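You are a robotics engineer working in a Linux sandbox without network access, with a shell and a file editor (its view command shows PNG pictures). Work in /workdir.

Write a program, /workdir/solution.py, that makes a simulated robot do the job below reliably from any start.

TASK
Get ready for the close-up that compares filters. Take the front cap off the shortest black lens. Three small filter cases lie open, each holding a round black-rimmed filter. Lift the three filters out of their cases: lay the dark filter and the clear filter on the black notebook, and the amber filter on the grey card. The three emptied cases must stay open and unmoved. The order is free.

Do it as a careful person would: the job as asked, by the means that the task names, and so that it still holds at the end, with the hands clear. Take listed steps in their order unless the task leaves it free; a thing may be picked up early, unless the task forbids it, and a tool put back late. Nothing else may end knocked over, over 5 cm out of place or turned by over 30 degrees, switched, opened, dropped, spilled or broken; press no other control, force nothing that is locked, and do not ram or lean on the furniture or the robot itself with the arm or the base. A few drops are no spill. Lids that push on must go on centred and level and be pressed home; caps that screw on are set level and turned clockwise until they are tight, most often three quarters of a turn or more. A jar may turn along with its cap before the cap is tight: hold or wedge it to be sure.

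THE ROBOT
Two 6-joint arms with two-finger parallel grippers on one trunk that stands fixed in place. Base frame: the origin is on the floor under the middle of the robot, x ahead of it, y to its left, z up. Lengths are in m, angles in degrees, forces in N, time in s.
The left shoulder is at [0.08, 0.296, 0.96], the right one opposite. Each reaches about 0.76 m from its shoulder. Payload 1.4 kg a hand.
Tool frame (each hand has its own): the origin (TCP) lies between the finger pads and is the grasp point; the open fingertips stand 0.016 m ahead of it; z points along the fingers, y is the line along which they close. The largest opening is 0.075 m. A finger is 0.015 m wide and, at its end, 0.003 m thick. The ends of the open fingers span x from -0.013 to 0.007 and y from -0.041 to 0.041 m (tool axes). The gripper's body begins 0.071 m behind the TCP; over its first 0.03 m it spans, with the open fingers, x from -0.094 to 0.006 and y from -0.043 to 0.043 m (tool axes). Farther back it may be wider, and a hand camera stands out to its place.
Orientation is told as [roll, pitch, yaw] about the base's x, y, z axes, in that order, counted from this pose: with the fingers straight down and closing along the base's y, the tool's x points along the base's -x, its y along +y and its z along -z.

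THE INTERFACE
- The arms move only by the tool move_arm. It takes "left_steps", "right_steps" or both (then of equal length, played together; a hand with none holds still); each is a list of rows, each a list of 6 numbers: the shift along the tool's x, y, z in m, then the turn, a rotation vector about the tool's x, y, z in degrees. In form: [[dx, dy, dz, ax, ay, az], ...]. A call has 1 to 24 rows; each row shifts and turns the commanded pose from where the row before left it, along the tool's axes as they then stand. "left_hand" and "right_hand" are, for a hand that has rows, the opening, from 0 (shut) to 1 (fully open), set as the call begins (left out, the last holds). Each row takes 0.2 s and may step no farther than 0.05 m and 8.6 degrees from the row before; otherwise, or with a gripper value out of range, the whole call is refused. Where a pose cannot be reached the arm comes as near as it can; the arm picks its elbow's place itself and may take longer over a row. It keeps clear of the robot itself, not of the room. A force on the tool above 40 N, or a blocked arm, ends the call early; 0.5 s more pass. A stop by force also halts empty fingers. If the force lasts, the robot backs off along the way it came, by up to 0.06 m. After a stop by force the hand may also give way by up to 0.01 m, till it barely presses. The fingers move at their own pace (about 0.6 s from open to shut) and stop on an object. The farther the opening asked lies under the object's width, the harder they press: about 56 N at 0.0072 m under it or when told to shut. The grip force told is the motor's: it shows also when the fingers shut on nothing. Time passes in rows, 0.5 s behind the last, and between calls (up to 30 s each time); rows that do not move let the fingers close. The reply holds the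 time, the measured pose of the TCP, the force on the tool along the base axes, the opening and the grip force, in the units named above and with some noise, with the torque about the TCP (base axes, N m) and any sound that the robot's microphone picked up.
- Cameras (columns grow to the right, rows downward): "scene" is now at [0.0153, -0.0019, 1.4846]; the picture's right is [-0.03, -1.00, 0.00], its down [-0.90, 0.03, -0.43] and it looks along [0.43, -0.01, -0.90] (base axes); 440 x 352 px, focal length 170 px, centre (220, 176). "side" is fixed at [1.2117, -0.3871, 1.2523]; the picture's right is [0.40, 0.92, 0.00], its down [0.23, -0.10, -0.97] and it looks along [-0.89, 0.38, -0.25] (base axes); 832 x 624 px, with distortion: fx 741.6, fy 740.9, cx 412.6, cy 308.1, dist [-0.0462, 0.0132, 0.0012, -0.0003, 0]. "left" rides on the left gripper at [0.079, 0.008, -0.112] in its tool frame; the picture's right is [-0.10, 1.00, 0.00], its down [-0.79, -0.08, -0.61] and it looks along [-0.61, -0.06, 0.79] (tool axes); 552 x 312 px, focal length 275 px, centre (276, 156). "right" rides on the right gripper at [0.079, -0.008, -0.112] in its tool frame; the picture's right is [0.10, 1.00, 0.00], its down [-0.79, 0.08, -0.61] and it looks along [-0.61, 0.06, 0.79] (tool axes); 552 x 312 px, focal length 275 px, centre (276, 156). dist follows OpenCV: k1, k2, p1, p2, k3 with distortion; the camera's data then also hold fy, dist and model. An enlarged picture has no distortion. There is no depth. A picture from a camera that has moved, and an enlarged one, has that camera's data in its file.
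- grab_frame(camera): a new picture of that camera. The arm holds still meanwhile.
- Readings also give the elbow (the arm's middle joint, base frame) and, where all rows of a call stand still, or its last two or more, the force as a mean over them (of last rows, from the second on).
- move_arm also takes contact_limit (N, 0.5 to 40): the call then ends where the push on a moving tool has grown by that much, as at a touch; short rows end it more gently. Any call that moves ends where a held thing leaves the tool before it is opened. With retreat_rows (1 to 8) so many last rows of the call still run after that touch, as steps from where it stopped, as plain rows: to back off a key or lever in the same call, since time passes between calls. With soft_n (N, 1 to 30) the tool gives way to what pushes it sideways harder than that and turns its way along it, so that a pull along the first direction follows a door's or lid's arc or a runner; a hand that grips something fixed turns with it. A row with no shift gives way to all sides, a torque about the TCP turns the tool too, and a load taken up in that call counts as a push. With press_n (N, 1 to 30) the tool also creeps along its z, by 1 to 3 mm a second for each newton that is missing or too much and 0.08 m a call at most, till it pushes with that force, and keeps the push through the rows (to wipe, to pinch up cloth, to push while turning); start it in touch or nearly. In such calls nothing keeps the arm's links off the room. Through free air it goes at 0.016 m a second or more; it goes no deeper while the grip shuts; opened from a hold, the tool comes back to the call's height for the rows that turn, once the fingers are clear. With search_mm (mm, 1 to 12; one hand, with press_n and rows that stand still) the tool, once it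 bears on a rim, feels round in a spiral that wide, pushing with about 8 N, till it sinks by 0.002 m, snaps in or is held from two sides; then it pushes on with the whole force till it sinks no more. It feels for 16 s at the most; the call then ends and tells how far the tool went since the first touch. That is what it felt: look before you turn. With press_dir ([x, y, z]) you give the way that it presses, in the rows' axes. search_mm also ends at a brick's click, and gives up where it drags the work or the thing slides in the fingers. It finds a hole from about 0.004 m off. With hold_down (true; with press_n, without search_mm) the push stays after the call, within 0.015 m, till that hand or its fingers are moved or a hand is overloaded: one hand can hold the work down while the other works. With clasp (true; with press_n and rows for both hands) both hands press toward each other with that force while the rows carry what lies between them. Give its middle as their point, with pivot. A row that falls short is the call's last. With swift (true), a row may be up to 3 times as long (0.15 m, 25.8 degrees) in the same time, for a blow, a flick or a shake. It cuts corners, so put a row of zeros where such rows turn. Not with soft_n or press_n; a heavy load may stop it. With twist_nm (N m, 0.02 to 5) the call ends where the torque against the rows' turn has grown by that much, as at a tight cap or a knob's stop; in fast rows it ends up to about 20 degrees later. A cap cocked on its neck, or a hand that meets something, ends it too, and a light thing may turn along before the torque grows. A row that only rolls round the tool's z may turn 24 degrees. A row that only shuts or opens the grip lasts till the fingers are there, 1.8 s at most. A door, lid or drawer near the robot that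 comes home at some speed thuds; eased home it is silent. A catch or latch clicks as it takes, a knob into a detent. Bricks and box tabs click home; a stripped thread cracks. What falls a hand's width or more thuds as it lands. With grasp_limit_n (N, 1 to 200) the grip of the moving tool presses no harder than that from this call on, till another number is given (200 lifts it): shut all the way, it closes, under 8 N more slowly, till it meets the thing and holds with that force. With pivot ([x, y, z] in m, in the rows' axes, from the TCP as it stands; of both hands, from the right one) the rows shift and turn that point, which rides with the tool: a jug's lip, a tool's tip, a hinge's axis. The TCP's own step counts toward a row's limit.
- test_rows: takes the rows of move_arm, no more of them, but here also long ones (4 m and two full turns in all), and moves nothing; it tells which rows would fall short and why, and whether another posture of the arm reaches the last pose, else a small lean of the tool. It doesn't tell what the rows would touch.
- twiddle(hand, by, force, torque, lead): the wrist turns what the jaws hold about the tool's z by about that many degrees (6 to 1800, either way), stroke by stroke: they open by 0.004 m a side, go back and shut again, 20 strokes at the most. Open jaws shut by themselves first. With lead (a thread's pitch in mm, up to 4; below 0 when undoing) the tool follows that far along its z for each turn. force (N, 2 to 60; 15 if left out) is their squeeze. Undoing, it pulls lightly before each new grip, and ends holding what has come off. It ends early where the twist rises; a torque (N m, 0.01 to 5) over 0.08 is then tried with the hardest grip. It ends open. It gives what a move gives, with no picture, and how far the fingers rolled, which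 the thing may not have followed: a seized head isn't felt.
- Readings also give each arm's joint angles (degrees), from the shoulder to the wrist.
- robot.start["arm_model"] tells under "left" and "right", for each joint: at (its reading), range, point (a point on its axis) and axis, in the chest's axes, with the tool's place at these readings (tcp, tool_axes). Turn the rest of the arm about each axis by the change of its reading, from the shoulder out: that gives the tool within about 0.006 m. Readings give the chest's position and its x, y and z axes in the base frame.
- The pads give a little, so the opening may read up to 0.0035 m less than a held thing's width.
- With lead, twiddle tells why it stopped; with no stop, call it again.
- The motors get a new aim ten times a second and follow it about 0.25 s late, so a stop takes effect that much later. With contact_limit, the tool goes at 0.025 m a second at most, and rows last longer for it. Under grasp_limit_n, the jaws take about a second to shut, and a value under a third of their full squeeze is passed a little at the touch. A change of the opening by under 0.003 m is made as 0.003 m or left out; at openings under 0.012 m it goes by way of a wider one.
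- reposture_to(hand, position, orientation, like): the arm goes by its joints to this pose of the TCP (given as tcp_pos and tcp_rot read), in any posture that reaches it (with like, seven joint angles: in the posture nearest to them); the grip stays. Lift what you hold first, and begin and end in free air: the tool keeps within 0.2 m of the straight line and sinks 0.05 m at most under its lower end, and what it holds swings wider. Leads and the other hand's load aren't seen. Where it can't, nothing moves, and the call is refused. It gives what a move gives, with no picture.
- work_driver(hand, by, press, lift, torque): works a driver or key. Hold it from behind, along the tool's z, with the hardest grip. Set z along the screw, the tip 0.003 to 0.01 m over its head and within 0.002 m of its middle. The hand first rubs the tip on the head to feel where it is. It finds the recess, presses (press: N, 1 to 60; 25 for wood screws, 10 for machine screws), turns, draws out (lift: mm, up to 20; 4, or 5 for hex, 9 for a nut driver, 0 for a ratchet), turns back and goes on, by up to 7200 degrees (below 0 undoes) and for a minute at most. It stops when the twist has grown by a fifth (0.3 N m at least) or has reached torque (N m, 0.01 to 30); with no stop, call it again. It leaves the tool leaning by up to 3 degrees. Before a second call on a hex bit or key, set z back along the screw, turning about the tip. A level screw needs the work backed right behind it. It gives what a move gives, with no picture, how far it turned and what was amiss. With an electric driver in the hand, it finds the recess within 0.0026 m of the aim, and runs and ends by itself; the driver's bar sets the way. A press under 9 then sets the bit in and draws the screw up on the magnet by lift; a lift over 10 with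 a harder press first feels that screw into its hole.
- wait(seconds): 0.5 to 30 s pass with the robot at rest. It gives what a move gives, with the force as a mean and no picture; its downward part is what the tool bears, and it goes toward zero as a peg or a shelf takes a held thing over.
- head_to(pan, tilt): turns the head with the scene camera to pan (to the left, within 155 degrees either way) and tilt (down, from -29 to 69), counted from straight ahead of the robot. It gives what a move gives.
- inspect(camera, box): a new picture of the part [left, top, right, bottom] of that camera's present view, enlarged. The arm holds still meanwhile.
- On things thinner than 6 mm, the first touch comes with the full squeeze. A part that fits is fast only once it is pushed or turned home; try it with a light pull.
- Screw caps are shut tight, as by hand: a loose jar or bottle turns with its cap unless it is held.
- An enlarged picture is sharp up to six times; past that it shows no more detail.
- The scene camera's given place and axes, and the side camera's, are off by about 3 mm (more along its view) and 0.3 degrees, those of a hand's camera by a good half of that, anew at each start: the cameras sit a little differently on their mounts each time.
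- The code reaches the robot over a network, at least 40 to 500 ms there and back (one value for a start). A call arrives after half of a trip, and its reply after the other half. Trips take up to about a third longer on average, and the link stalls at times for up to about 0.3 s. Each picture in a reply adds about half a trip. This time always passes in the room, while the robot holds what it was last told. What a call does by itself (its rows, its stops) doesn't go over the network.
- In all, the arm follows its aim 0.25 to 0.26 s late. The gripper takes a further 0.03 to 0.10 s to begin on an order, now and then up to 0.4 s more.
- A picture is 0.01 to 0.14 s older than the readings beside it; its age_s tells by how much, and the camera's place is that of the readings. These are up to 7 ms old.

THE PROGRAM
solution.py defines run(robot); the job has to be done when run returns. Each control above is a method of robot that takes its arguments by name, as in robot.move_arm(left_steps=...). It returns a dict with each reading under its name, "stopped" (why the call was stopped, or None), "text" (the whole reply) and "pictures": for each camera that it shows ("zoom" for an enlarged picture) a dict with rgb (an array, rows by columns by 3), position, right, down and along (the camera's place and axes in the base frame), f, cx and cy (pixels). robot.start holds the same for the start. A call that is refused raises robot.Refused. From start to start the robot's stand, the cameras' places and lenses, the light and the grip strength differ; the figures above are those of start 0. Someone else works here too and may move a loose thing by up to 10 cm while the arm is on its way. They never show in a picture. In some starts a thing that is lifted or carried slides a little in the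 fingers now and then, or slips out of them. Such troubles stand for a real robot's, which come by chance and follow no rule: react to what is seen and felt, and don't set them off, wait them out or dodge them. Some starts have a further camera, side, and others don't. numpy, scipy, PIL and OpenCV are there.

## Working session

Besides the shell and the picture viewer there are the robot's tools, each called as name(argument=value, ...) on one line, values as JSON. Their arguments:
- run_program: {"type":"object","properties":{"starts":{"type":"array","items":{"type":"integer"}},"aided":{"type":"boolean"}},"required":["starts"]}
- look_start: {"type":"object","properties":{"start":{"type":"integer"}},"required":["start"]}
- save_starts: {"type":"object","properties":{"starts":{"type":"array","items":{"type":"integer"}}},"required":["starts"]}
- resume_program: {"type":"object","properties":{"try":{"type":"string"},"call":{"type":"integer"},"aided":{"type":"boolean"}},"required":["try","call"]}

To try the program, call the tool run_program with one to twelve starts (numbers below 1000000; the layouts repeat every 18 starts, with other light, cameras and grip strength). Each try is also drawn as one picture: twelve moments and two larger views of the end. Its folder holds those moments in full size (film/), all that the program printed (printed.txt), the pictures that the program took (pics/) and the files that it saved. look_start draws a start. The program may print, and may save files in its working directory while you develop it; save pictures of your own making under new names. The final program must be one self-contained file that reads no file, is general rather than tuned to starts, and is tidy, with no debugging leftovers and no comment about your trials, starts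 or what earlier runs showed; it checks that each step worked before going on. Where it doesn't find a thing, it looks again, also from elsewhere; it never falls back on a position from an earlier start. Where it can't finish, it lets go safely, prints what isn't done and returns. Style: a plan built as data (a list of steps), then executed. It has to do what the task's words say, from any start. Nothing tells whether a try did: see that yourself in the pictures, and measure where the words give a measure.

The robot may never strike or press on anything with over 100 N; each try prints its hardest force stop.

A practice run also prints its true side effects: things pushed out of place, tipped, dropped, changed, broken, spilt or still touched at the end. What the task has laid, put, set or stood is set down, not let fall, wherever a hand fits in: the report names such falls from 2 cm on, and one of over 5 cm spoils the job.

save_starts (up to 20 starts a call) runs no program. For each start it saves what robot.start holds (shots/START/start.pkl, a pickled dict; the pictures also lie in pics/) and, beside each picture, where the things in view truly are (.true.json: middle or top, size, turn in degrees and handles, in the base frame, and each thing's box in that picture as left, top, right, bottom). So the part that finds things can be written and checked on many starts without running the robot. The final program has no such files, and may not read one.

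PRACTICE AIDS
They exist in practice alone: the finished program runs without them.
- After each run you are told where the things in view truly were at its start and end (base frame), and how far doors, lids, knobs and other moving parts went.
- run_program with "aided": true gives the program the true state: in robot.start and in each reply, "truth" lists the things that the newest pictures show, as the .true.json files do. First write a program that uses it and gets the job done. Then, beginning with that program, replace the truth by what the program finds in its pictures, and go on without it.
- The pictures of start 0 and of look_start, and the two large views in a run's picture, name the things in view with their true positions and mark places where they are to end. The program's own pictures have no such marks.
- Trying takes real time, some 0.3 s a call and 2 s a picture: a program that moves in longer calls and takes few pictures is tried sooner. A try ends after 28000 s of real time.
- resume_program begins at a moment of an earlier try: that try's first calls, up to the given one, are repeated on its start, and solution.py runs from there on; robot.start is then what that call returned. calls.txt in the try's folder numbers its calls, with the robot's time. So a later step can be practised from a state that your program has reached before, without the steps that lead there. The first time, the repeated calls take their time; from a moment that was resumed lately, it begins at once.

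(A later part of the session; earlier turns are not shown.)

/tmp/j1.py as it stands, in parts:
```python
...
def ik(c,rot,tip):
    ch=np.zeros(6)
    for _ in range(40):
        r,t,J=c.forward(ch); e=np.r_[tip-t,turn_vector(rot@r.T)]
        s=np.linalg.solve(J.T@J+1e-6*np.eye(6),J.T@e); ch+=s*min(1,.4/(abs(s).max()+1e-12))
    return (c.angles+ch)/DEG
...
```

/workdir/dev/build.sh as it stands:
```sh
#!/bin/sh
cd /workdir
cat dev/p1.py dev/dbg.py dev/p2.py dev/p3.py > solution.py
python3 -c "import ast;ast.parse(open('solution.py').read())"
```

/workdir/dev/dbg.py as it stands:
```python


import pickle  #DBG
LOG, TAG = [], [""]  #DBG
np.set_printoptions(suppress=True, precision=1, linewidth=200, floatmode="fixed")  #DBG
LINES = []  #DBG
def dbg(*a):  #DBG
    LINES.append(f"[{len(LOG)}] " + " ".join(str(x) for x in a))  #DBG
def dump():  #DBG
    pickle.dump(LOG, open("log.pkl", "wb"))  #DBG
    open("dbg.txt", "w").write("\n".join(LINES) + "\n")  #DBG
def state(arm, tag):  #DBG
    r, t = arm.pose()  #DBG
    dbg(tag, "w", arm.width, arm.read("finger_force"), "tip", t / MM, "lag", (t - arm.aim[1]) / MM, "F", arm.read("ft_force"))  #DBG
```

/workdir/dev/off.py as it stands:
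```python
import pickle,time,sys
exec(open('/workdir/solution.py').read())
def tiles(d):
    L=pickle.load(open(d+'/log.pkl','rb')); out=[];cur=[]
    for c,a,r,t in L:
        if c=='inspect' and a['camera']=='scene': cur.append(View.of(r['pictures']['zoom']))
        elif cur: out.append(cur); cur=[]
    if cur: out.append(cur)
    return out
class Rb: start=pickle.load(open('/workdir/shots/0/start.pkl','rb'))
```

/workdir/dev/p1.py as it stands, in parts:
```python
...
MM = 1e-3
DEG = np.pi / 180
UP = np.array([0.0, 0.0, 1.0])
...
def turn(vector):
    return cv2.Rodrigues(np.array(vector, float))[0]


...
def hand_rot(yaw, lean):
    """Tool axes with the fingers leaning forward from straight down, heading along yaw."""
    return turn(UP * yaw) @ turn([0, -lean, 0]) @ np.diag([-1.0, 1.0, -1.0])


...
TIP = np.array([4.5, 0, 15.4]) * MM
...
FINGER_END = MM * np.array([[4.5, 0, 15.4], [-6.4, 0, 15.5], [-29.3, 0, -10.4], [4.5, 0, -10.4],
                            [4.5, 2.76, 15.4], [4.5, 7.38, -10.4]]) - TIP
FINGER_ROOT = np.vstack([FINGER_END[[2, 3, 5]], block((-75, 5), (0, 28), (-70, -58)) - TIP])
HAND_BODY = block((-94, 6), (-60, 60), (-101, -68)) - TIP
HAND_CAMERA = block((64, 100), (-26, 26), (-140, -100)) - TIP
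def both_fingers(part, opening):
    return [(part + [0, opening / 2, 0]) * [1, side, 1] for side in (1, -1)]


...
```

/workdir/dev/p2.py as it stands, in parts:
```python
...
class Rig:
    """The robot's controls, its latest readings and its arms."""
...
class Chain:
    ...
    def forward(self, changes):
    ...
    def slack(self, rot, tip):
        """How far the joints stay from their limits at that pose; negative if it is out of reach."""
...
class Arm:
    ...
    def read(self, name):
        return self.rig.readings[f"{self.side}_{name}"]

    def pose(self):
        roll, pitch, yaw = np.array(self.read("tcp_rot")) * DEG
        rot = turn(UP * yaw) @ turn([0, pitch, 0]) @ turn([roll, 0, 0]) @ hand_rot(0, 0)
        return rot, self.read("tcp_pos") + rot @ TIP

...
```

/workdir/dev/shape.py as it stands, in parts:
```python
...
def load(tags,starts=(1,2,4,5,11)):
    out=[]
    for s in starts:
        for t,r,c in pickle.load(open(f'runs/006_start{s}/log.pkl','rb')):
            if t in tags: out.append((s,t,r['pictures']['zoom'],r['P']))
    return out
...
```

```bash
cd /workdir && grep -e UP -e shut -e rest -e hover runs/009_start0/dbg.txt | cut -c1-150; ls runs/009_start0/pics | grep png | tr '\n' ' '; python3 - <<'E'
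import pickle
L=pickle.load(open('/workdir/runs/009_start0/log.pkl','rb'))
for i,(c,a,r,t) in enumerate(L):
    if c=='move_arm' and (i in(30,31) or r['stopped']): print(i,r['text'][:900])
print([k for k in L[30][2]])
E
```

```text
[15]  hover [-0.1 -0.3  8.2 -1.2]
[17]  hover [-0.3  2.7 -2.5 -0.0]
[19]  hover [-0.1 -1.8 -1.1 -0.2]
[21]  hover [-0.3 -0.6 -0.3 -0.2]
[27]  rest [-1.2  0.4 -1.6 -0.1]
[29]  shut w 0.0592 16.2 tip [ 479.6 -118.6  966.2] lag [ 0.1 -0.7  0.1] F [0.0, 0.4, -0.3]
[32] UP 0.0592 16.2 [ 479.4 -119.1  965.9] [-3.36, -1.97, -2.57]  []
[34] UP 0.0592 16.1 [ 476.6 -119.8  966.6] [-4.86, -2.61, -4.12]  []
[36] UP 0.0592 16.3 [ 474.5 -120.4  967.2] [-4.62, -2.94, -4.06]  []
[38] UP 0.0592 16.2 [ 472.2 -121.6  968.7] [-4.8, -2.94, -5.45]  []
[40] UP 0.0592 15.6 [ 473.1 -121.0  971.1] [-2.62, -1.89, -4.16]  []
[42] UP 0.0592 15.9 [ 472.5 -121.6  973.6] [-4.16, -2.25, -5.38]  []
[44] UP 0.0592 16.0 [ 472.2 -121.7  977.4] [-4.71, -2.58, -5.47]  []
[61]  hover [-2.7  0.7 11.5 -0.6]
[63]  hover [-0.1 -0.6  1.8  0.0]
[70]  rest [-0.4 -0.8 -1.4  0.1]
[72]  shut w 0.0586 56.0 tip [ 477.1 -119.6  966.0] lag [ 0.0 -0.2  0.4] F [1.2, 0.4, 1.1]
[75] UP 0.0586 55.8 [ 477.1 -119.9  966.1] [-3.09, -1.54, -3.16]  []
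[77] UP 0.0586 56.0 [ 474.9 -121.2  966.6] [-4.63, -2.33, -4.47]  []
[79] UP 0.0586 56.5 [ 471.4 -122.6  967.1] [-5.25, -2.58, -4.95]  []
[81] UP 0.0586 55.4 [ 470.6 -122.6  967.3] [-3.79, -2.29, -4.83]  []
[83] UP 0.0586 55.4 [ 469.5 -123.3  970.4] [-4.75, -2.48, -5.39]  []
[85] UP 0.0586 55.6 [ 469.9 -123.4  973.4] [-4.7, -2.52, -5.06]  []
[87] UP 0.0586 56.4 [ 470.3 -122.5  976.3] [-4.79, -2.59, -5.39]  []
[104]  hover [-1.6 -4.3  2.1  0.4]
[106]  hover [ 0.0 -0.0 -0.1  0.1]
[114]  rest [-0.5 -0.6 -2.4 -0.4]
[120]  hover [0.5 0.4 1.9 0.4]
[127]  rest [-0.9 -1.1 -1.5 -0.1]
[129]  shut w 0.0586 55.6 tip [ 476.8 -121.7  966.9] lag [ 0.0 -0.5  0.1] F [-1.5, -0.7, -1.6]
[132] UP 0.0586 55.6 [ 476.6 -121.7  967.0] [-4.42, -0.93, -2.6]  []
[134] UP 0.0586 55.6 [ 474.3 -122.5  967.6] [-5.17, -1.76, -3.82]  []
[136] UP 0.0586 56.1 [ 472.0 -123.5  968.1] [-5.81, -1.4, -4.73]  []
[138] UP 0.0586 55.7 [ 470.7 -123.8  970.6] [-5.86, -1.45, -5.32]  []
[140] UP 0.0586 56.0 [ 470.4 -123.8  974.3] [-5.59, -1.59, -5.42]  []
[142] UP 0.0586 55.8 [ 471.1 -124.2  975.9] [-3.76, -1.36, -4.66]  []
[144] UP 0.0586 55.5 [ 471.2 -124.5  979.7] [-5.15, -1.4, -5.41]  []
000_left.png 000_right.png 000_scene.png 000_side.png 008_scene.png 009_zoom.png 010_zoom.png 011_zoom.png 016_zoom.png 018_zoom.png 021_zoom.png 023_zoom.png 026_zoom.png 034_zoom.png 036_zoom.png 054_zoom.png 071_zoom.png 073_zoom.png 076_zoom.png 085_zoom.png 087_zoom.png 105_zoom.png 121_zoom.png 124_zoom.png 126_zoom.png 136_zoom.png 139_zoom.png 142_zoom.png 150_zoom.png 153_zoom.png 169_zoom.png 30 time_s: 43.5
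left_tcp_pos: [0.2579, 0.5179, 1.0261]
left_tcp_rot: [0.3, -19.9, 45.0]
left_ft_force: [-0.5, -1.6, -1.5]
left_ft_torque: [-0.05, 0.03, -0.01]
left_gripper_width: 0.0751
left_finger_force: 0.1
left_joint angles: [-47.8, -3.1, 0.0, 97.0, 66.3, 89.3, -2.6]
left_elbow: [0.0641, 0.304, 1.2238]
right_tcp_pos: [0.4765, -0.1191, 0.9821]
right_tcp_rot: [1.9, -26.5, -1.1]
right_ft_force: [-2.7, -0.5, -2.5]
right_ft_torque: [0.09, -0.07, 0.02]
right_gripper_width: 0.0592
right_finger_force: 16.4
right_joint angles: [24.8, 26.4, 0.0, 72.6, 56.0, 99.5, 23.3]
right_elbow: [0.185, -0.242, 1.1958]
right joints allow a turn about the tool's z of: [90.0, -140.0]
chest position: [0.0, -0.0002, 0.96]
chest axes: [[1.0, 0.0, 0.0], [0.0, 1.0, 0.0], [0.0, 0.0, 1.0]]
head pan, tilt: [0.0, 52.0]
31 time_s: 44.8
left_tcp_pos: [0.2579, 0.5182, 1.0262]
left_tcp_rot: [0.3, -19.9, 45.0]
left_ft_force: [-0.3, -2.5, -1.4]
left_mean force: [-1.02, -1.71, -0.82]
left_ft_torque: [-0.01, 0.03, 0.0]
left_gripper_width: 0.0751
left_finger_force: 0.2
left_joint angles: [-47.8, -3.1, 0.0, 96.9, 66.3, 89.3, -2.6]
left_elbow: [0.0641, 0.304, 1.2238]
right_tcp_pos: [0.4766, -0.1196, 0.9817]
right_tcp_rot: [1.9, -26.5, -1.1]
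right_ft_force: [-3.6, -2.1, -2.5]
right_mean force: [-3.36, -1.97, -2.57]
right_ft_torque: [0.04, -0.14, 0.03]
right_gripper_width: 0.0592
right_finger_force: 16.2
right_joint angles: [24.8, 26.4, 0.0, 72.6, 56.1, 99.5, 23.3]
right_elbow: [0.185, -0.242, 1.1958]
right joints allow a turn about the tool's z of: [90.0, -140.0]
chest position: [0.0, -0.0002, 0.96]
chest axes: [[1.0, 0.0, 0.0], [0.0, 1.0, 0.0], [0.0, 0.0, 1.0]]
head pan, tilt: [0.0, 52.0]
['stopped', 'text', 'time_s', 'left_tcp_pos', 'left_tcp_rot', 'left_ft_force', 'left_ft_torque', 'left_gripper_width', 'left_finger_force', 'left_joint angles', 'left_elbow', 'right_tcp_pos', 'right_tcp_rot', 'right_ft_force', 'right_ft_torque', 'right_gripper_width', 'right_finger_force', 'right_joint angles', 'right_elbow', "right joints allow a turn about the tool's z of", 'chest position', 'chest axes', 'head pan, tilt', 'pictures']
```

```bash
cd /workdir && dev/build.sh && cat > /tmp/g1.py <<'E'
exec(open('/workdir/dev/off.py').read())
from scipy.spatial import cKDTree
rig=Rig(Rb); Lf,Rt=rig.arms
rng=np.random.default_rng(0)
def cloud(s,n=2500):
    i=rng.integers(0,len(s),(n,3)); w=rng.dirichlet([.3,.3,.3],n); return np.vstack([s,(s[i]*w[...,None]).sum(1)])
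def hand(op): return np.vstack([cloud(s) for s in both_fingers(FINGER_END,op)+both_fingers(FINGER_ROOT,op)+[HAND_BODY,HAND_CAMERA]])
HA,HB=hand(.063),hand(.072)
for LA in(36,40,45,50):
  for LB,zB in((50,40),(55,45),(58,52)):
    row=[]
    for dB in(5,10,15):
      for dh in(180,160):
        A=HA@hand_rot(0,LA*DEG).T+[-.002,0,.063]
        hb=dh*DEG; B=HB@hand_rot(hb,LB*DEG).T+turn(UP*hb)@[-dB*MM,0,zB*MM]
        row.append(round(cKDTree(A).query(B,distance_upper_bound=.04)[0].min()/MM))
    print(LA,LB,zB,row,'housing',round(B[:,2].min()/MM))
for P in([.48,-.12,.9],[.48,-.17,.9],[.53,-.12,.9]):
  P=np.array(P); print(P)
  for name,arm,L,z in(('L hold',Lf,52,45),('R cap',Rt,45,63),('R cap hi',Rt,45,110),('R hold',Rt,52,45),('L cap',Lf,45,63)):
    hs=range(-130,-50,10) if arm is Lf else range(50,130,10)
    print('  ',name,[(h,round(arm.chain.slack(hand_rot(h*DEG,L*DEG),P+UP*z*MM)/DEG)) for h in hs])
E
python3 /tmp/g1.py
cat > /tmp/j2.py <<'E'
exec(open('/tmp/j1.py').read().split("prev={}")[0])
X=[];Y=[]
for i,(c,a,r,t) in enumerate(L,1):
    if c!='move_arm': continue
    rig.readings=r
    for s,arm in arms.items():
        if s+'_steps' in a:
            rot,tip=arm.aim; tcp=tip-rot@TIP
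            for row in a[s+'_steps']:
                tcp=tcp+rot@row[:3]; rot=rot@turn(np.array(row[3:])*DEG)
            arm.aim=(rot,tcp+rot@TIP)
            if r['stopped']: arm.aim=arm.pose()
            if 88<=i<=103 and i%3==1:
                qa=ik(arm.chain,*arm.aim); qm=ik(arm.chain,*arm.pose()); rot,tip,J=arm.chain.forward(qm*DEG-arm.chain.angles)
                F=np.array(r[s+'_mean force']); T=np.array(r[s+'_ft_torque'])+np.cross(-rot@TIP,F)
                tau=J.T@np.r_[F,T]; print(i,qm-qa,tau,tau/((qm-qa)*DEG))
E
sed -i 's/arms={s:Arm(rig,s) for s in(.left.,.right.)}/arms={a.side:a for a in rig.arms}/' /tmp/j1.py; python3 /tmp/j2.py runs/007_start0 0
```

```text
36 50 40 [0, 0, 0, 1, 0, 0] housing 40
36 55 45 [1, 0, 4, 0, 7, 0] housing 33
36 58 52 [2, 0, 4, 0, 6, 1] housing 32
40 50 40 [0, 0, 0, 0, 4, 0] housing 40
40 55 45 [3, 0, 5, 1, 7, 0] housing 33
40 58 52 [2, 0, 4, 1, 7, 3] housing 32
45 50 40 [2, 0, 4, 0, 7, 0] housing 40
45 55 45 [3, 0, 5, 1, 8, 3] housing 33
45 58 52 [2, 0, 5, 1, 7, 3] housing 32
50 50 40 [2, 0, 5, 0, 8, 3] housing 40
50 55 45 [3, 0, 5, 1, 9, 3] housing 33
50 58 52 [2, 0, 5, 0, 8, 3] housing 32
[ 0.5 -0.1  0.9]
   L hold [(-130, -57), (-120, -57), (-110, -57), (-100, -57), (-90, 43), (-80, 56), (-70, 64), (-60, 69)]
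   R cap [(50, 60), (60, 53), (70, 44), (80, 33), (90, 19), (100, 4), (110, -16), (120, -57)]
   R cap hi [(50, 49), (60, 43), (70, 34), (80, 22), (90, 7), (100, -13), (110, -57), (120, -57)]
   R hold [(50, 61), (60, 53), (70, 45), (80, 40), (90, 27), (100, 8), (110, -14), (120, -57)]
   L cap [(-130, -57), (-120, -57), (-110, -57), (-100, -57), (-90, -57), (-80, 33), (-70, 43), (-60, 49)]
[ 0.5 -0.2  0.9]
   L hold [(-130, -57), (-120, -57), (-110, -57), (-100, -57), (-90, -57), (-80, 40), (-70, 51), (-60, 56)]
   R cap [(50, 57), (60, 49), (70, 39), (80, 27), (90, 13), (100, -3), (110, -22), (120, -57)]
   R cap hi [(50, 46), (60, 38), (70, 28), (80, 15), (90, 0), (100, -20), (110, -57), (120, -57)]
   R hold [(50, 56), (60, 48), (70, 42), (80, 35), (90, 17), (100, -1), (110, -22), (120, -57)]
   L cap [(-130, -57), (-120, -57), (-110, -57), (-100, -57), (-90, -57), (-80, -57), (-70, -57), (-60, 18)]
[ 0.5 -0.1  0.9]
   L hold [(-130, -57), (-120, -57), (-110, -57), (-100, -57), (-90, -57), (-80, 25), (-70, 44), (-60, 53)]
   R cap [(50, 55), (60, 48), (70, 38), (80, 24), (90, 6), (100, -57), (110, -57), (120, -57)]
   R cap hi [(50, 45), (60, 37), (70, 26), (80, 10), (90, -57), (100, -57), (110, -57), (120, -57)]
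   R hold [(50, 60), (60, 52), (70, 45), (80, 36), (90, 16), (100, -57), (110, -57), (120, -57)]
   L cap [(-130, -57), (-120, -57), (-110, -57), (-100, -57), (-90, -57), (-80, -57), (-70, -57), (-60, -57)]
88 [-0.03 -2.50 -1.98  0.19  2.10 -0.74] [ 0.18 -4.51 -3.96 -0.99  0.41 -0.10] [-311.37  103.37  114.38 -303.11   11.25    7.82]
91 [ 0.06 -3.04 -2.53  0.34  2.78 -0.88] [ 0.26 -5.27 -4.25 -0.79  0.50 -0.12] [ 264.49   99.30   96.31 -134.01   10.28    7.92]
94 [ 0.14 -3.65 -2.81  0.03  3.43 -1.23] [ 0.38 -5.80 -4.52 -0.80  0.55 -0.19] [  154.36    90.92    92.17 -1523.92     9.12     8.86]
97 [ 0.16 -4.06 -3.27 -0.65  4.15 -1.62] [ 0.46 -6.29 -4.78 -0.81  0.63 -0.20] [161.46  88.72  83.75  71.45   8.67   6.97]
100 [ 0.16 -4.57 -3.55 -1.41  4.71 -1.85] [ 0.29 -7.00 -5.07 -0.76  0.80 -0.35] [107.45  87.83  81.72  30.69   9.77  10.79]
103 [ 0.15 -5.16 -3.76 -2.16  5.31 -2.18] [ 0.12 -7.26 -5.07 -0.72  0.93 -0.38] [44.65 80.61 77.34 19.08 10.05  9.91]
```

```bash
cd /workdir && cat dev/build.sh && cat dev/p1.py
```

```text
#!/bin/sh
cd /workdir
cat dev/p1.py dev/dbg.py dev/p2.py dev/p3.py > solution.py
python3 -c "import ast;ast.parse(open('solution.py').read())"
"""Uncap the short lens and lay the three filters out on the notebook and the grey card.

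The head camera maps the table. A hand then fits the thing's outline in its own camera, steers
by that fit until its fingertips straddle the rim, carries the thing low and sets it down by
touch. A new map checks every step, and whatever is not in its place is fetched again.
"""
import itertools
from dataclasses import dataclass, field

import cv2
import numpy as np

MM = 1e-3
DEG = np.pi / 180
UP = np.array([0.0, 0.0, 1.0])
LEVEL = np.eye(3)


# ---------------------------------------------------------------------------- geometry

def turn(vector):
    return cv2.Rodrigues(np.array(vector, float))[0]


def turn_vector(matrix):
    return cv2.Rodrigues(matrix)[0].ravel()


def tilt_of(rot):
    """The smallest rotation that takes the vertical to the z axis of rot."""
    axis = np.cross(UP, rot[:, 2])
    return turn(axis / np.sinc(np.arctan2(np.linalg.norm(axis), rot[2, 2]) / np.pi))


def hand_rot(yaw, lean):
    """Tool axes with the fingers leaning forward from straight down, heading along yaw."""
    return turn(UP * yaw) @ turn([0, -lean, 0]) @ np.diag([-1.0, 1.0, -1.0])


def apart(a, b):
    return float(np.linalg.norm((np.asarray(a) - b)[:2]))


def lathe(*rings):
    """Corners of a convex turned solid from its (radius, height) pairs in mm."""
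    a = np.linspace(0, 2 * np.pi, 48, endpoint=False)
    return MM * np.vstack([np.c_[r * np.cos(a), r * np.sin(a), np.full(len(a), z)] for r, z in rings])


def block(xs, ys, zs):
    """Corners of a box from its limits in mm."""
    return MM * np.array(list(itertools.product(xs, ys, zs)), float)


def hull_of(pixels):
    """Corner order, side lengths and outward normals of the convex hull of picture points."""
    order = cv2.convexHull(pixels.astype(np.float32), returnPoints=False)[:, 0]
    sides = np.roll(pixels[order], -1, 0) - pixels[order]
    lengths = np.linalg.norm(sides, axis=1) + 1e-9
    return order, lengths, np.c_[sides[:, 1], -sides[:, 0]] / lengths[:, None]


def depth_in(pixels, corners):
    """How far each picture point lies inside the hull of the corners (negative outside)."""
    order, _, normals = hull_of(corners)
    return ((corners[order] * normals).sum(1) - pixels @ normals.T).min(1)


# ---------------------------------------------------------------------------- shapes

@dataclass(eq=False)
class Shape:
    """Convex solids standing on z = 0. For a disc: where open fingertips come to rest beside it."""
    solids: list
    ledge: float = 0.0
    opening: float = 0.0

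    @property
    def top(self):
        return max(solid[:, 2].max() for solid in self.solids)


DISC_RADIUS, DISC_HEIGHT = 30.2 * MM, 7.3 * MM
LENS_RADIUS = 38 * MM
CASE_PAD = (75.6 * MM, 67.6 * MM)
CASE_FLOOR = np.array([0.95, 1.12, 1.85])
CASE_LABEL = block((43, 116), (-33, 10), (2, 8))

OPEN_CASE = Shape([block((-39, 118), (-36, 36), (0, 11))])
CASED_FILTER = Shape([block((-37.8, 37.8), (-33.8, 33.8), (1.85, 3)), lathe((34.4, 3), (34.4, 5.9)),
                      lathe((30.2, 5), (30.2, 10.3))], 6.5 * MM, 66 * MM)
CAPPED_LENS = Shape([lathe((33.5, 0), (33.5, 14)), lathe((31, 14), (36.6, 23), (36.6, 44)),
                     lathe((36.9, 44.5), (36.9, 53.6)), lathe((35.2, 53), (35.2, 58), (34.3, 59.8)),
                     lathe((32.4, 59), (32.4, 63)), lathe((30, 63), (30, 66.9), (27.5, 69))], 63 * MM, 63 * MM)
LOOSE_FILTER = Shape([lathe((29, 0), (30.2, 2), (30.2, 7.3))], 0.0, 70 * MM)
LOOSE_CAP = Shape([lathe((28.5, 0), (30, 2), (30, 5.9), (27.5, 8))], 0.0, 70 * MM)
BOARDS = {"notebook": Shape([block((-105, 105), (-75, 75), (0, 13))]),
          "grey card": Shape([block((-65, 65), (-50, 50), (0, 2))])}

DARK, CLEAR, AMBER, CAP = "dark filter", "clear filter", "amber filter", "front cap"
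FILTERS = (DARK, CLEAR, AMBER)

# The hand in its tool frame. TIP lies midway between the lowest corners of the leaning fingers.
TIP = np.array([4.5, 0, 15.4]) * MM
FULL_OPENING = 75 * MM
FINGER_END = MM * np.array([[4.5, 0, 15.4], [-6.4, 0, 15.5], [-29.3, 0, -10.4], [4.5, 0, -10.4],
                            [4.5, 2.76, 15.4], [4.5, 7.38, -10.4]]) - TIP
FINGER_ROOT = np.vstack([FINGER_END[[2, 3, 5]], block((-75, 5), (0, 28), (-70, -58)) - TIP])
HAND_BODY = block((-94, 6), (-60, 60), (-101, -68)) - TIP
HAND_CAMERA = block((64, 100), (-26, 26), (-140, -100)) - TIP


def both_fingers(part, opening):
    return [(part + [0, opening / 2, 0]) * [1, side, 1] for side in (1, -1)]


HAND_POINTS = np.array([a + share * (b - a)
                        for solid in both_fingers(FINGER_ROOT, LOOSE_FILTER.opening) + [HAND_BODY, HAND_CAMERA]
                        for a, b in itertools.combinations(solid, 2) for share in np.linspace(0, 1, 5)])


@dataclass(eq=False)
class Thing:
    """A shape at a pose: pos is the middle of its foot."""
    shape: Shape
    pos: np.ndarray
    rot: np.ndarray = field(default_factory=lambda: LEVEL)

    @property
    def corners(self):
        return np.vstack(self.shape.solids) @ self.rot.T + self.pos

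    @property
    def top(self):
        return self.pos[2] + self.shape.top

    @property
    def yaw(self):
        return np.arctan2(self.rot[1, 0], self.rot[0, 0])

    def inside(self, points):
        """How far points lie within the footprint, seen from above (negative outside)."""
        return depth_in(np.atleast_2d(points)[:, :2], self.corners[:, :2])


# ---------------------------------------------------------------------------- pictures

class View:
    """A picture with its pinhole camera."""

    def __init__(self, rgb, eye, axes, f, centre):
        self.rgb, self.eye, self.axes, self.f, self.centre = rgb, eye, axes, f, centre
        self.size = np.array(rgb.shape[1::-1])

    @classmethod
    def of(cls, picture):
        return cls(np.asarray(picture["rgb"], np.float32), np.array(picture["position"], float),
                   np.array([picture["right"], picture["down"], picture["along"]], float),
                   float(picture["f"]), np.array([picture["cx"], picture["cy"]], float) - 0.5)

    def project(self, points):
        local = (points - self.eye) @ self.axes.T
        return self.centre + self.f * local[..., :2] / np.maximum(local[..., 2:], 5 * MM)

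    def scale(self, point):
        """Pixels a metre at that point."""
        return self.f / max((point - self.eye) @ self.axes[2], 5 * MM)

    def margin(self, pixels):
        return np.minimum(pixels, self.size - 1 - pixels).min(-1)

    def box_round(self, points):
        """The part of the picture that holds the points, or None if they are out of view."""
        pixels = self.project(points)
        low, high = np.maximum(pixels.min(0), 0), np.minimum(pixels.max(0), self.size)
        return [int(v) for v in (*low, *high)] if (high - low).min() > 12 else None

    def edge_image(self, point, on_black=False):
        """Brightness in which black things stand out from their ground, without thin glints."""
        width = int(round(MM * self.scale(point))) | 1
        image = np.log(self.rgb.sum(2) + 20) if on_black else self.rgb[..., 0] - 0.3 * self.rgb[..., 2]
        return cv2.morphologyEx(image, cv2.MORPH_OPEN, np.ones((width, width), np.uint8))


def sample(image, pixels):
    pixels = np.asarray(pixels, np.float32)
    flat = pixels.reshape(len(pixels), -1, 2)
    values = cv2.remap(image, flat[..., 0], flat[..., 1], cv2.INTER_LINEAR, borderMode=cv2.BORDER_REPLICATE)
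    return values.reshape(pixels.shape[:-1] + image.shape[2:])


def paint(image, pixels, value):
    cv2.fillConvexPoly(image, cv2.convexHull(np.clip(pixels, -3e4, 3e4).astype(np.int32)), value)


class Outline:
    """Fits the outline of dark solids to the edges in a picture."""

    def __init__(self, view, image, solids, hidden=(), usable=None):
        self.view, self.image, self.solids, self.usable = view, image, solids, usable
        self.hidden = [view.project(solid) for solid in hidden]

    def points(self, rot, pos, spacing=1.5 * MM, occluded=True):
        """Points on the visible outline, in the solids' frame, with their normals in the picture."""
        view, scale = self.view, self.view.scale(pos)
        flat = [view.project(solid @ rot.T + pos) for solid in self.solids]
        points, normals = [], []
        for solid, own in zip(self.solids, flat):
            order, lengths, outward = hull_of(own)
            ends = np.cumsum(lengths)
            along = np.linspace(0, ends[-1], min(int(ends[-1] / (spacing * scale)), 600) + 3)[1:-1]
            side = np.searchsorted(ends, along)
            share = ((ends[side] - along) / lengths[side])[:, None]
            rim = share * solid[order[side]] + (1 - share) * solid[np.roll(order, -1)[side]]
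            pixels = view.project(rim @ rot.T + pos)
            keep = view.margin(pixels) > 3
            for other in flat:
                if other is not own:
                    keep &= depth_in(pixels, other) < 0
            for other in self.hidden if occluded else ():
                keep &= depth_in(pixels, other) < -1.5 * MM * scale
            if self.usable:
                keep &= self.usable(rim)
            points.append(rim[keep])
            normals.append(outward[side][keep])
        return np.vstack(points), np.vstack(normals)

    def slide(self, rot, pos, reach):
        """The position within reach, across the view, at which the outline meets the most edge."""
        view, scale = self.view, self.view.scale(pos)
        points, normals = self.points(rot, pos, 3 * MM, occluded=False)
        if len(points) < 10:
            return pos
        smooth = cv2.GaussianBlur(self.image, (0, 0), max(1.0, MM * scale))
        gradient = np.dstack([cv2.Sobel(smooth, cv2.CV_32F, *order) for order in ((1, 0), (0, 1))])
        gradient /= np.linalg.norm(gradient, axis=2, keepdims=True) + 0.4 * np.percentile(abs(gradient), 98) + 1e-6
        for other in self.hidden:
            paint(gradient, other, (0, 0))
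        steps = np.arange(-reach, reach + MM / 2, MM)
        shifts = np.array(list(itertools.product(steps, steps)))
        met = sample(gradient, view.project(points @ rot.T + pos) + shifts[:, None] * scale)
        return pos + shifts[np.argmax((met * normals).sum((1, 2)))] @ view.axes[:2]

    @staticmethod
    def edges(image, pixels, normals, reach):
        """Distance along each normal to the best dark-to-light step, and that step's strength."""
        steps = np.arange(-np.ceil(reach) - 1, np.ceil(reach) + 1.1, 0.5)
        profile = sample(image, pixels[:, None] + steps[:, None] * normals[:, None])
        slope, steps = profile[:, 2:] - profile[:, :-2], steps[1:-1]
        best = np.argmax((slope * np.exp(-0.5 * (steps / reach) ** 2))[:, 1:-1], 1) + 1
        before, peak, after = (slope[np.arange(len(best)), best + k] for k in (-1, 0, 1))
        fine = np.clip(0.5 * (before - after) / np.minimum(before - 2 * peak + after, -1e-6), -1, 1)
        return steps[best] + 0.5 * fine, np.where((peak >= before) & (peak >= after), np.maximum(peak, 0), 0)

    def fit(self, rot, pos, spread, reaches=(5, 4, 3, 2, 1.5, 1, 1)):
        """Refine a pose whose shift and turn are uncertain by spread.

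        Returns rot, pos and the share of the outline that lies on an edge.
        """
        view, scale, spread = self.view, self.view.scale(pos), np.asarray(spread, float)
        image = cv2.GaussianBlur(self.image, (0, 0), max(0.7, 0.25 * MM * scale))
        moved, support = np.zeros(6), 0.0
        for reach in reaches:
            now_rot, now_pos = turn(moved[3:]) @ rot, pos + moved[:3]
            points, normals = self.points(now_rot, now_pos)
            if len(points) < 20:
                return rot, pos, 0.0
            arms = points @ now_rot.T
            pixels = view.project(arms + now_pos)
            offsets, strength = self.edges(image, pixels, normals, max(reach * MM * scale, 2.0))
            weights = np.clip(strength / (0.6 * np.percentile(strength, 75) + 1e-6), 0, 1) ** 2
            shift = np.stack([((view.project(arms + now_pos + 1e-5 * axis) - pixels) * normals).sum(1)
                              for axis in np.eye(3)], 1) / 1e-5
            jacobian = np.c_[shift, np.cross(arms, shift)]
            noise, step = max(reach * MM * scale / 3, 0.5), np.zeros(6)
            for _ in range(5):
                miss = (offsets - jacobian @ step) / noise
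                trust = weights / (1 + miss ** 2) / (2 * noise) ** 2
                step = np.linalg.solve(jacobian.T @ (jacobian * trust[:, None]) + np.diag(spread ** -2),
                                       jacobian.T @ (trust * offsets) - moved / spread ** 2)
            moved += step
            support = float(np.mean((abs(miss) < 2) & (weights > 0.1)))
        return turn(moved[3:]) @ rot, pos + moved[:3], support


def against_wood(rgb):
    """The picture's colours relative to the table's wood, which undoes exposure and colour cast."""
    small = rgb[::3, ::3].reshape(-1, 3)
    wood = (small[:, 0] > 1.35 * small[:, 2]) & (small[:, 0] > 70)
    if wood.sum() < 50:
        return rgb / np.float32([200, 165, 95])
    lit = small[wood][:, 0] >= np.percentile(small[wood][:, 0], 30)
    return rgb / np.median(small[wood][lit], 0)


def lightness(relative):
    return relative[..., :2].mean(-1)


def greyness(relative):
    """About 0 on wood, lit or shaded, and about 0.75 on white, grey or black."""
    return np.log((relative[..., 2] + 0.03) / (relative[..., 0] + 0.03))


def is_wood(relative):
    return (greyness(relative) < 0.36) & (lightness(relative) > 0.2)


def disc_kinds(face, ground):
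    """Which discs may show this colour when they lie on a ground of that colour."""
    if lightness(face) < min(0.25, 0.55 * lightness(ground)):
        return DARK, CAP
    return (AMBER,) if greyness(face) < greyness(ground) - 0.33 else (CLEAR,)


# ---------------------------------------------------------------------------- the table's map

def band(distance, low, high):
    """Weights that average over the region where the distance lies between low and high."""
    region = (distance > low) & (distance < high)
    return region / max(region.sum(), 1)


class TableMap(View):
    """Pictures from one viewpoint, redrawn as the table seen from above at 1 mm a pixel.

    Only the wood and what it encloses counts as known; the rest is floor or out of view.
    """

    NEAR, FAR, HALF_WIDTH = 0.30, 0.78, 0.63
    COARSE = 3

    def __init__(self, views, height, hidden=()):
        self.height = height
        eye = views[0].eye
        rows, columns = round((self.FAR - self.NEAR) / MM), round(2 * self.HALF_WIDTH / MM)
        super().__init__(np.ones((rows, columns, 3), np.float32), eye,
                         np.array([[0, -1.0, 0], [-1.0, 0, 0], [0, 0, -1.0]]), (eye[2] - height) / MM,
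                         np.array([self.HALF_WIDTH - eye[1], self.FAR - eye[0]]) / MM)
        self.ground = self.point(np.stack(np.meshgrid(np.arange(columns), np.arange(rows)), -1))
        best = np.zeros((rows, columns))
        for view in views:
            seen = np.ones(view.rgb.shape[:2], np.float32)
            for solid in hidden:
                paint(seen, view.project(solid), 0)
            pixels = view.project(self.ground)
            margin = view.margin(pixels) * (sample(seen, pixels) > 0.99)
            better = margin > best
            self.rgb[better] = sample(against_wood(view.rgb), pixels)[better]
            best[better] = margin[better]
        self.smooth = cv2.GaussianBlur(self.rgb, (0, 0), 1.0)
        self.wood = is_wood(self.smooth)
        _, regions = cv2.connectedComponents(np.pad(np.uint8(~self.wood | (best <= 0)), 1, constant_values=1))
        self.known = (best > 0) & (regions != regions[0, 0])[1:-1, 1:-1]

    def point(self, pixels, above=0.0):
        """The point at that height over the table which shows at these pixels."""
        rays = np.concatenate([(pixels - self.centre) / self.f, np.ones(np.shape(pixels)[:-1] + (1,))], -1)
        return self.eye + rays @ self.axes * (self.eye[2] - self.height - above)

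    def evidence(self, mask, ignore=()):
        """A mask at coarse scale: +1 where it holds, -1 where not, 0 where nothing can be told."""
        signed = np.where(mask, 1, -1).astype(np.float32) * self.known
        for solid in ignore:
            paint(signed, self.project(solid), 0)
        return cv2.resize(signed, None, fx=1 / self.COARSE, fy=1 / self.COARSE, interpolation=cv2.INTER_AREA)

    def match(self, shape, layers, yaws, radius, count):
        """Best poses of a pattern. layers(x, y) pairs evidence with weights in the shape's frame."""
        above = shape.top / 2
        steps = np.arange(-radius, radius + MM, self.COARSE * MM)
        steps = (steps - steps.mean()) * (self.eye[2] - self.height - above) / (self.eye[2] - self.height)
        x, y = np.meshgrid(-steps, -steps, indexing="ij")
        scores = []
        for yaw in yaws:
            parts = layers(x * np.cos(yaw) + y * np.sin(yaw), y * np.cos(yaw) - x * np.sin(yaw))
            scores.append(sum(cv2.filter2D(evidence, -1, np.float32(weights), borderType=cv2.BORDER_CONSTANT)
                              for evidence, weights in parts))
        best, which = np.max(scores, 0), np.argmax(scores, 0)
        found = []
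        for _ in range(count):
            row, column = np.unravel_index(np.argmax(best), best.shape)
            pos = self.point((np.array([column, row]) + 0.5) * self.COARSE - 0.5, above) - above * UP
            found.append((float(best[row, column]), Thing(shape, pos, turn(UP * yaws[which[row, column]]))))
            cv2.circle(best, (int(column), int(row)), 60 // self.COARSE, -1, -1)
        return found

    def refine(self, thing, reach=0.0):
        """The thing moved on the table to where its outline fits best, and how well it fits."""
        outline = Outline(self, self.rgb[..., 0] - 0.15 * self.rgb[..., 2], thing.shape.solids)
        pos = outline.slide(thing.rot, thing.pos, reach) if reach else thing.pos
        rot, pos, support = outline.fit(thing.rot, pos, [4 * MM] * 2 + [1e-5] * 3 + [4 * DEG], (3, 3, 2))
        return Thing(thing.shape, pos, rot), support

    def find_board(self, name, ignore):
        shape, light = BOARDS[name], lightness(self.smooth)
        shade = light < 0.5 if name == "notebook" else (light > 0.22) & (light < 1.05)
        inside, other = self.evidence(~self.wood & shade), self.evidence(~self.wood, ignore)
        half = shape.solids[0].max(0)

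        def layers(x, y):
            out = np.maximum(abs(x) - half[0], abs(y) - half[1])
            return [(inside, 0.3 * band(out, -1, 0)),
                    (other, 0.3 * band(out, -10 * MM, 0) - 0.4 * band(out, 0, 10 * MM))]

        (score, board), = self.match(shape, layers, np.arange(-88, 92, 4) * DEG, 0.15, 1)
        dbg("  board", name, round(score, 2))  #DBG
        return board if score > 0.55 else None

    def find_cases(self):
        light = lightness(self.smooth)
        black = self.evidence(~self.wood & (light < 0.36))
        white = self.evidence(~self.wood & (light > 0.42))
        low, high = CASE_LABEL.min(0), CASE_LABEL.max(0)

        def layers(x, y):
            out = np.maximum(abs(x) - CASE_PAD[0] / 2, abs(y) - CASE_PAD[1] / 2)
            pad = np.maximum(out, DISC_RADIUS - np.hypot(x, y))
            label = np.maximum(np.maximum(low[0] - x, x - high[0]), np.maximum(low[1] - y, y - high[1]))
            return [(black, 0.4 * band(pad, -1, 0) - 0.25 * band(out, 3 * MM, 11 * MM)),
                    (white, 0.25 * band(label, -1, 0) - 0.1 * band(label, 3 * MM, 11 * MM))]

        cases = []
        for score, rough in self.match(CASED_FILTER, layers, np.arange(-180, 180, 6) * DEG, 0.135, len(FILTERS)):
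            dbg("  case", round(score, 2))  #DBG
            if score > 0.5:
                fine, support = self.refine(rough)
                case = fine if support > 0.4 else rough
                cases.append(Thing(OPEN_CASE, case.pos, case.rot))
        return cases

    def find_lens(self, ignore):
        """The short lens; a taller one does not fit its silhouette."""
        black = self.evidence(~self.wood & (lightness(self.smooth) < 0.3), ignore)
        pixels = (np.argwhere(np.ones_like(black))[:, ::-1] + 0.5) * self.COARSE - 0.5
        best = 0.5, None
        for _, blob in self.match(CAPPED_LENS, lambda x, y: [(black, band(np.hypot(x, y), -1, LENS_RADIUS))],
                                  [0.0], 0.05, 3):
            lens = Thing(CAPPED_LENS, self.refine(blob, 25 * MM)[0].pos)
            depth = depth_in(pixels, self.project(lens.corners))
            score = black.ravel() @ (0.6 * band(depth, 0, np.inf) - 0.4 * band(depth, -12, -3))
            dbg("  lens", round(score, 2))  #DBG
            best = max(best, (score, lens), key=lambda pair: pair[0])
        return best[1]

    def find_rims(self):
        """Pixels on which a black rim of a filter's size is centred."""
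        light = cv2.GaussianBlur(np.log(lightness(self.rgb) + 0.02), (0, 0), 0.8)
        light[~self.known] = np.nan
        pad, step = 45, 2
        padded = np.pad(light, pad, constant_values=np.nan)

        def at(radius, angle):
            row, column = pad + round(radius * np.sin(angle)), pad + round(radius * np.cos(angle))
            return padded[row:row + len(light):step, column:column + light.shape[1]:step]

        contrast = [np.mean([(at(35, a) + at(37, a) - at(28, a) - at(29, a)) / 2
                             for a in (sector + np.array([-7.5, 0, 7.5])) * DEG], 0)
                    for sector in np.arange(0, 360, 22.5)]
        score = np.float32(np.sort(np.nan_to_num(contrast), 0)[2:9].mean(0))
        rims = []
        while score.max() > 0.28 and len(rims) < 10:
            row, column = np.unravel_index(np.argmax(score), score.shape)
            rims.append(np.array([column, row], float) * step)
            dbg("  rim", round(float(score.max()), 2), self.point(rims[-1])[:2] / MM)  #DBG
            cv2.circle(score, (int(column), int(row)), 25 // step, -1, -1)
        return rims

    def colour(self, pixel, inner, outer):
        """The middling colour of an annulus round a pixel; its radii are in mm."""
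        a = np.arange(0, 360, 7.5) * DEG
        ring = pixel + np.linspace(inner, outer, 8)[:, None, None] * np.c_[np.cos(a), np.sin(a)]
        return np.median(sample(self.rgb, ring).reshape(-1, 3), 0)

    def bare_spots(self):
        """Points of the table with room for a disc and the fingers, well away from its front edge."""
        room = cv2.distanceTransform(np.pad(np.uint8(self.wood & self.known), 1), cv2.DIST_L2, 5)[1:-1, 1:-1] * MM
        x = self.ground[..., 0]
        beyond = np.where(~self.known & (x < self.NEAR + 0.13), x, self.NEAR).max(0)
        front = np.percentile(beyond[abs(self.ground[0, :, 1]) < 0.4], 80)
        return self.ground[::10, ::10][((room > DISC_RADIUS + 18 * MM) & (x > front + 85 * MM))[::10, ::10]]
```

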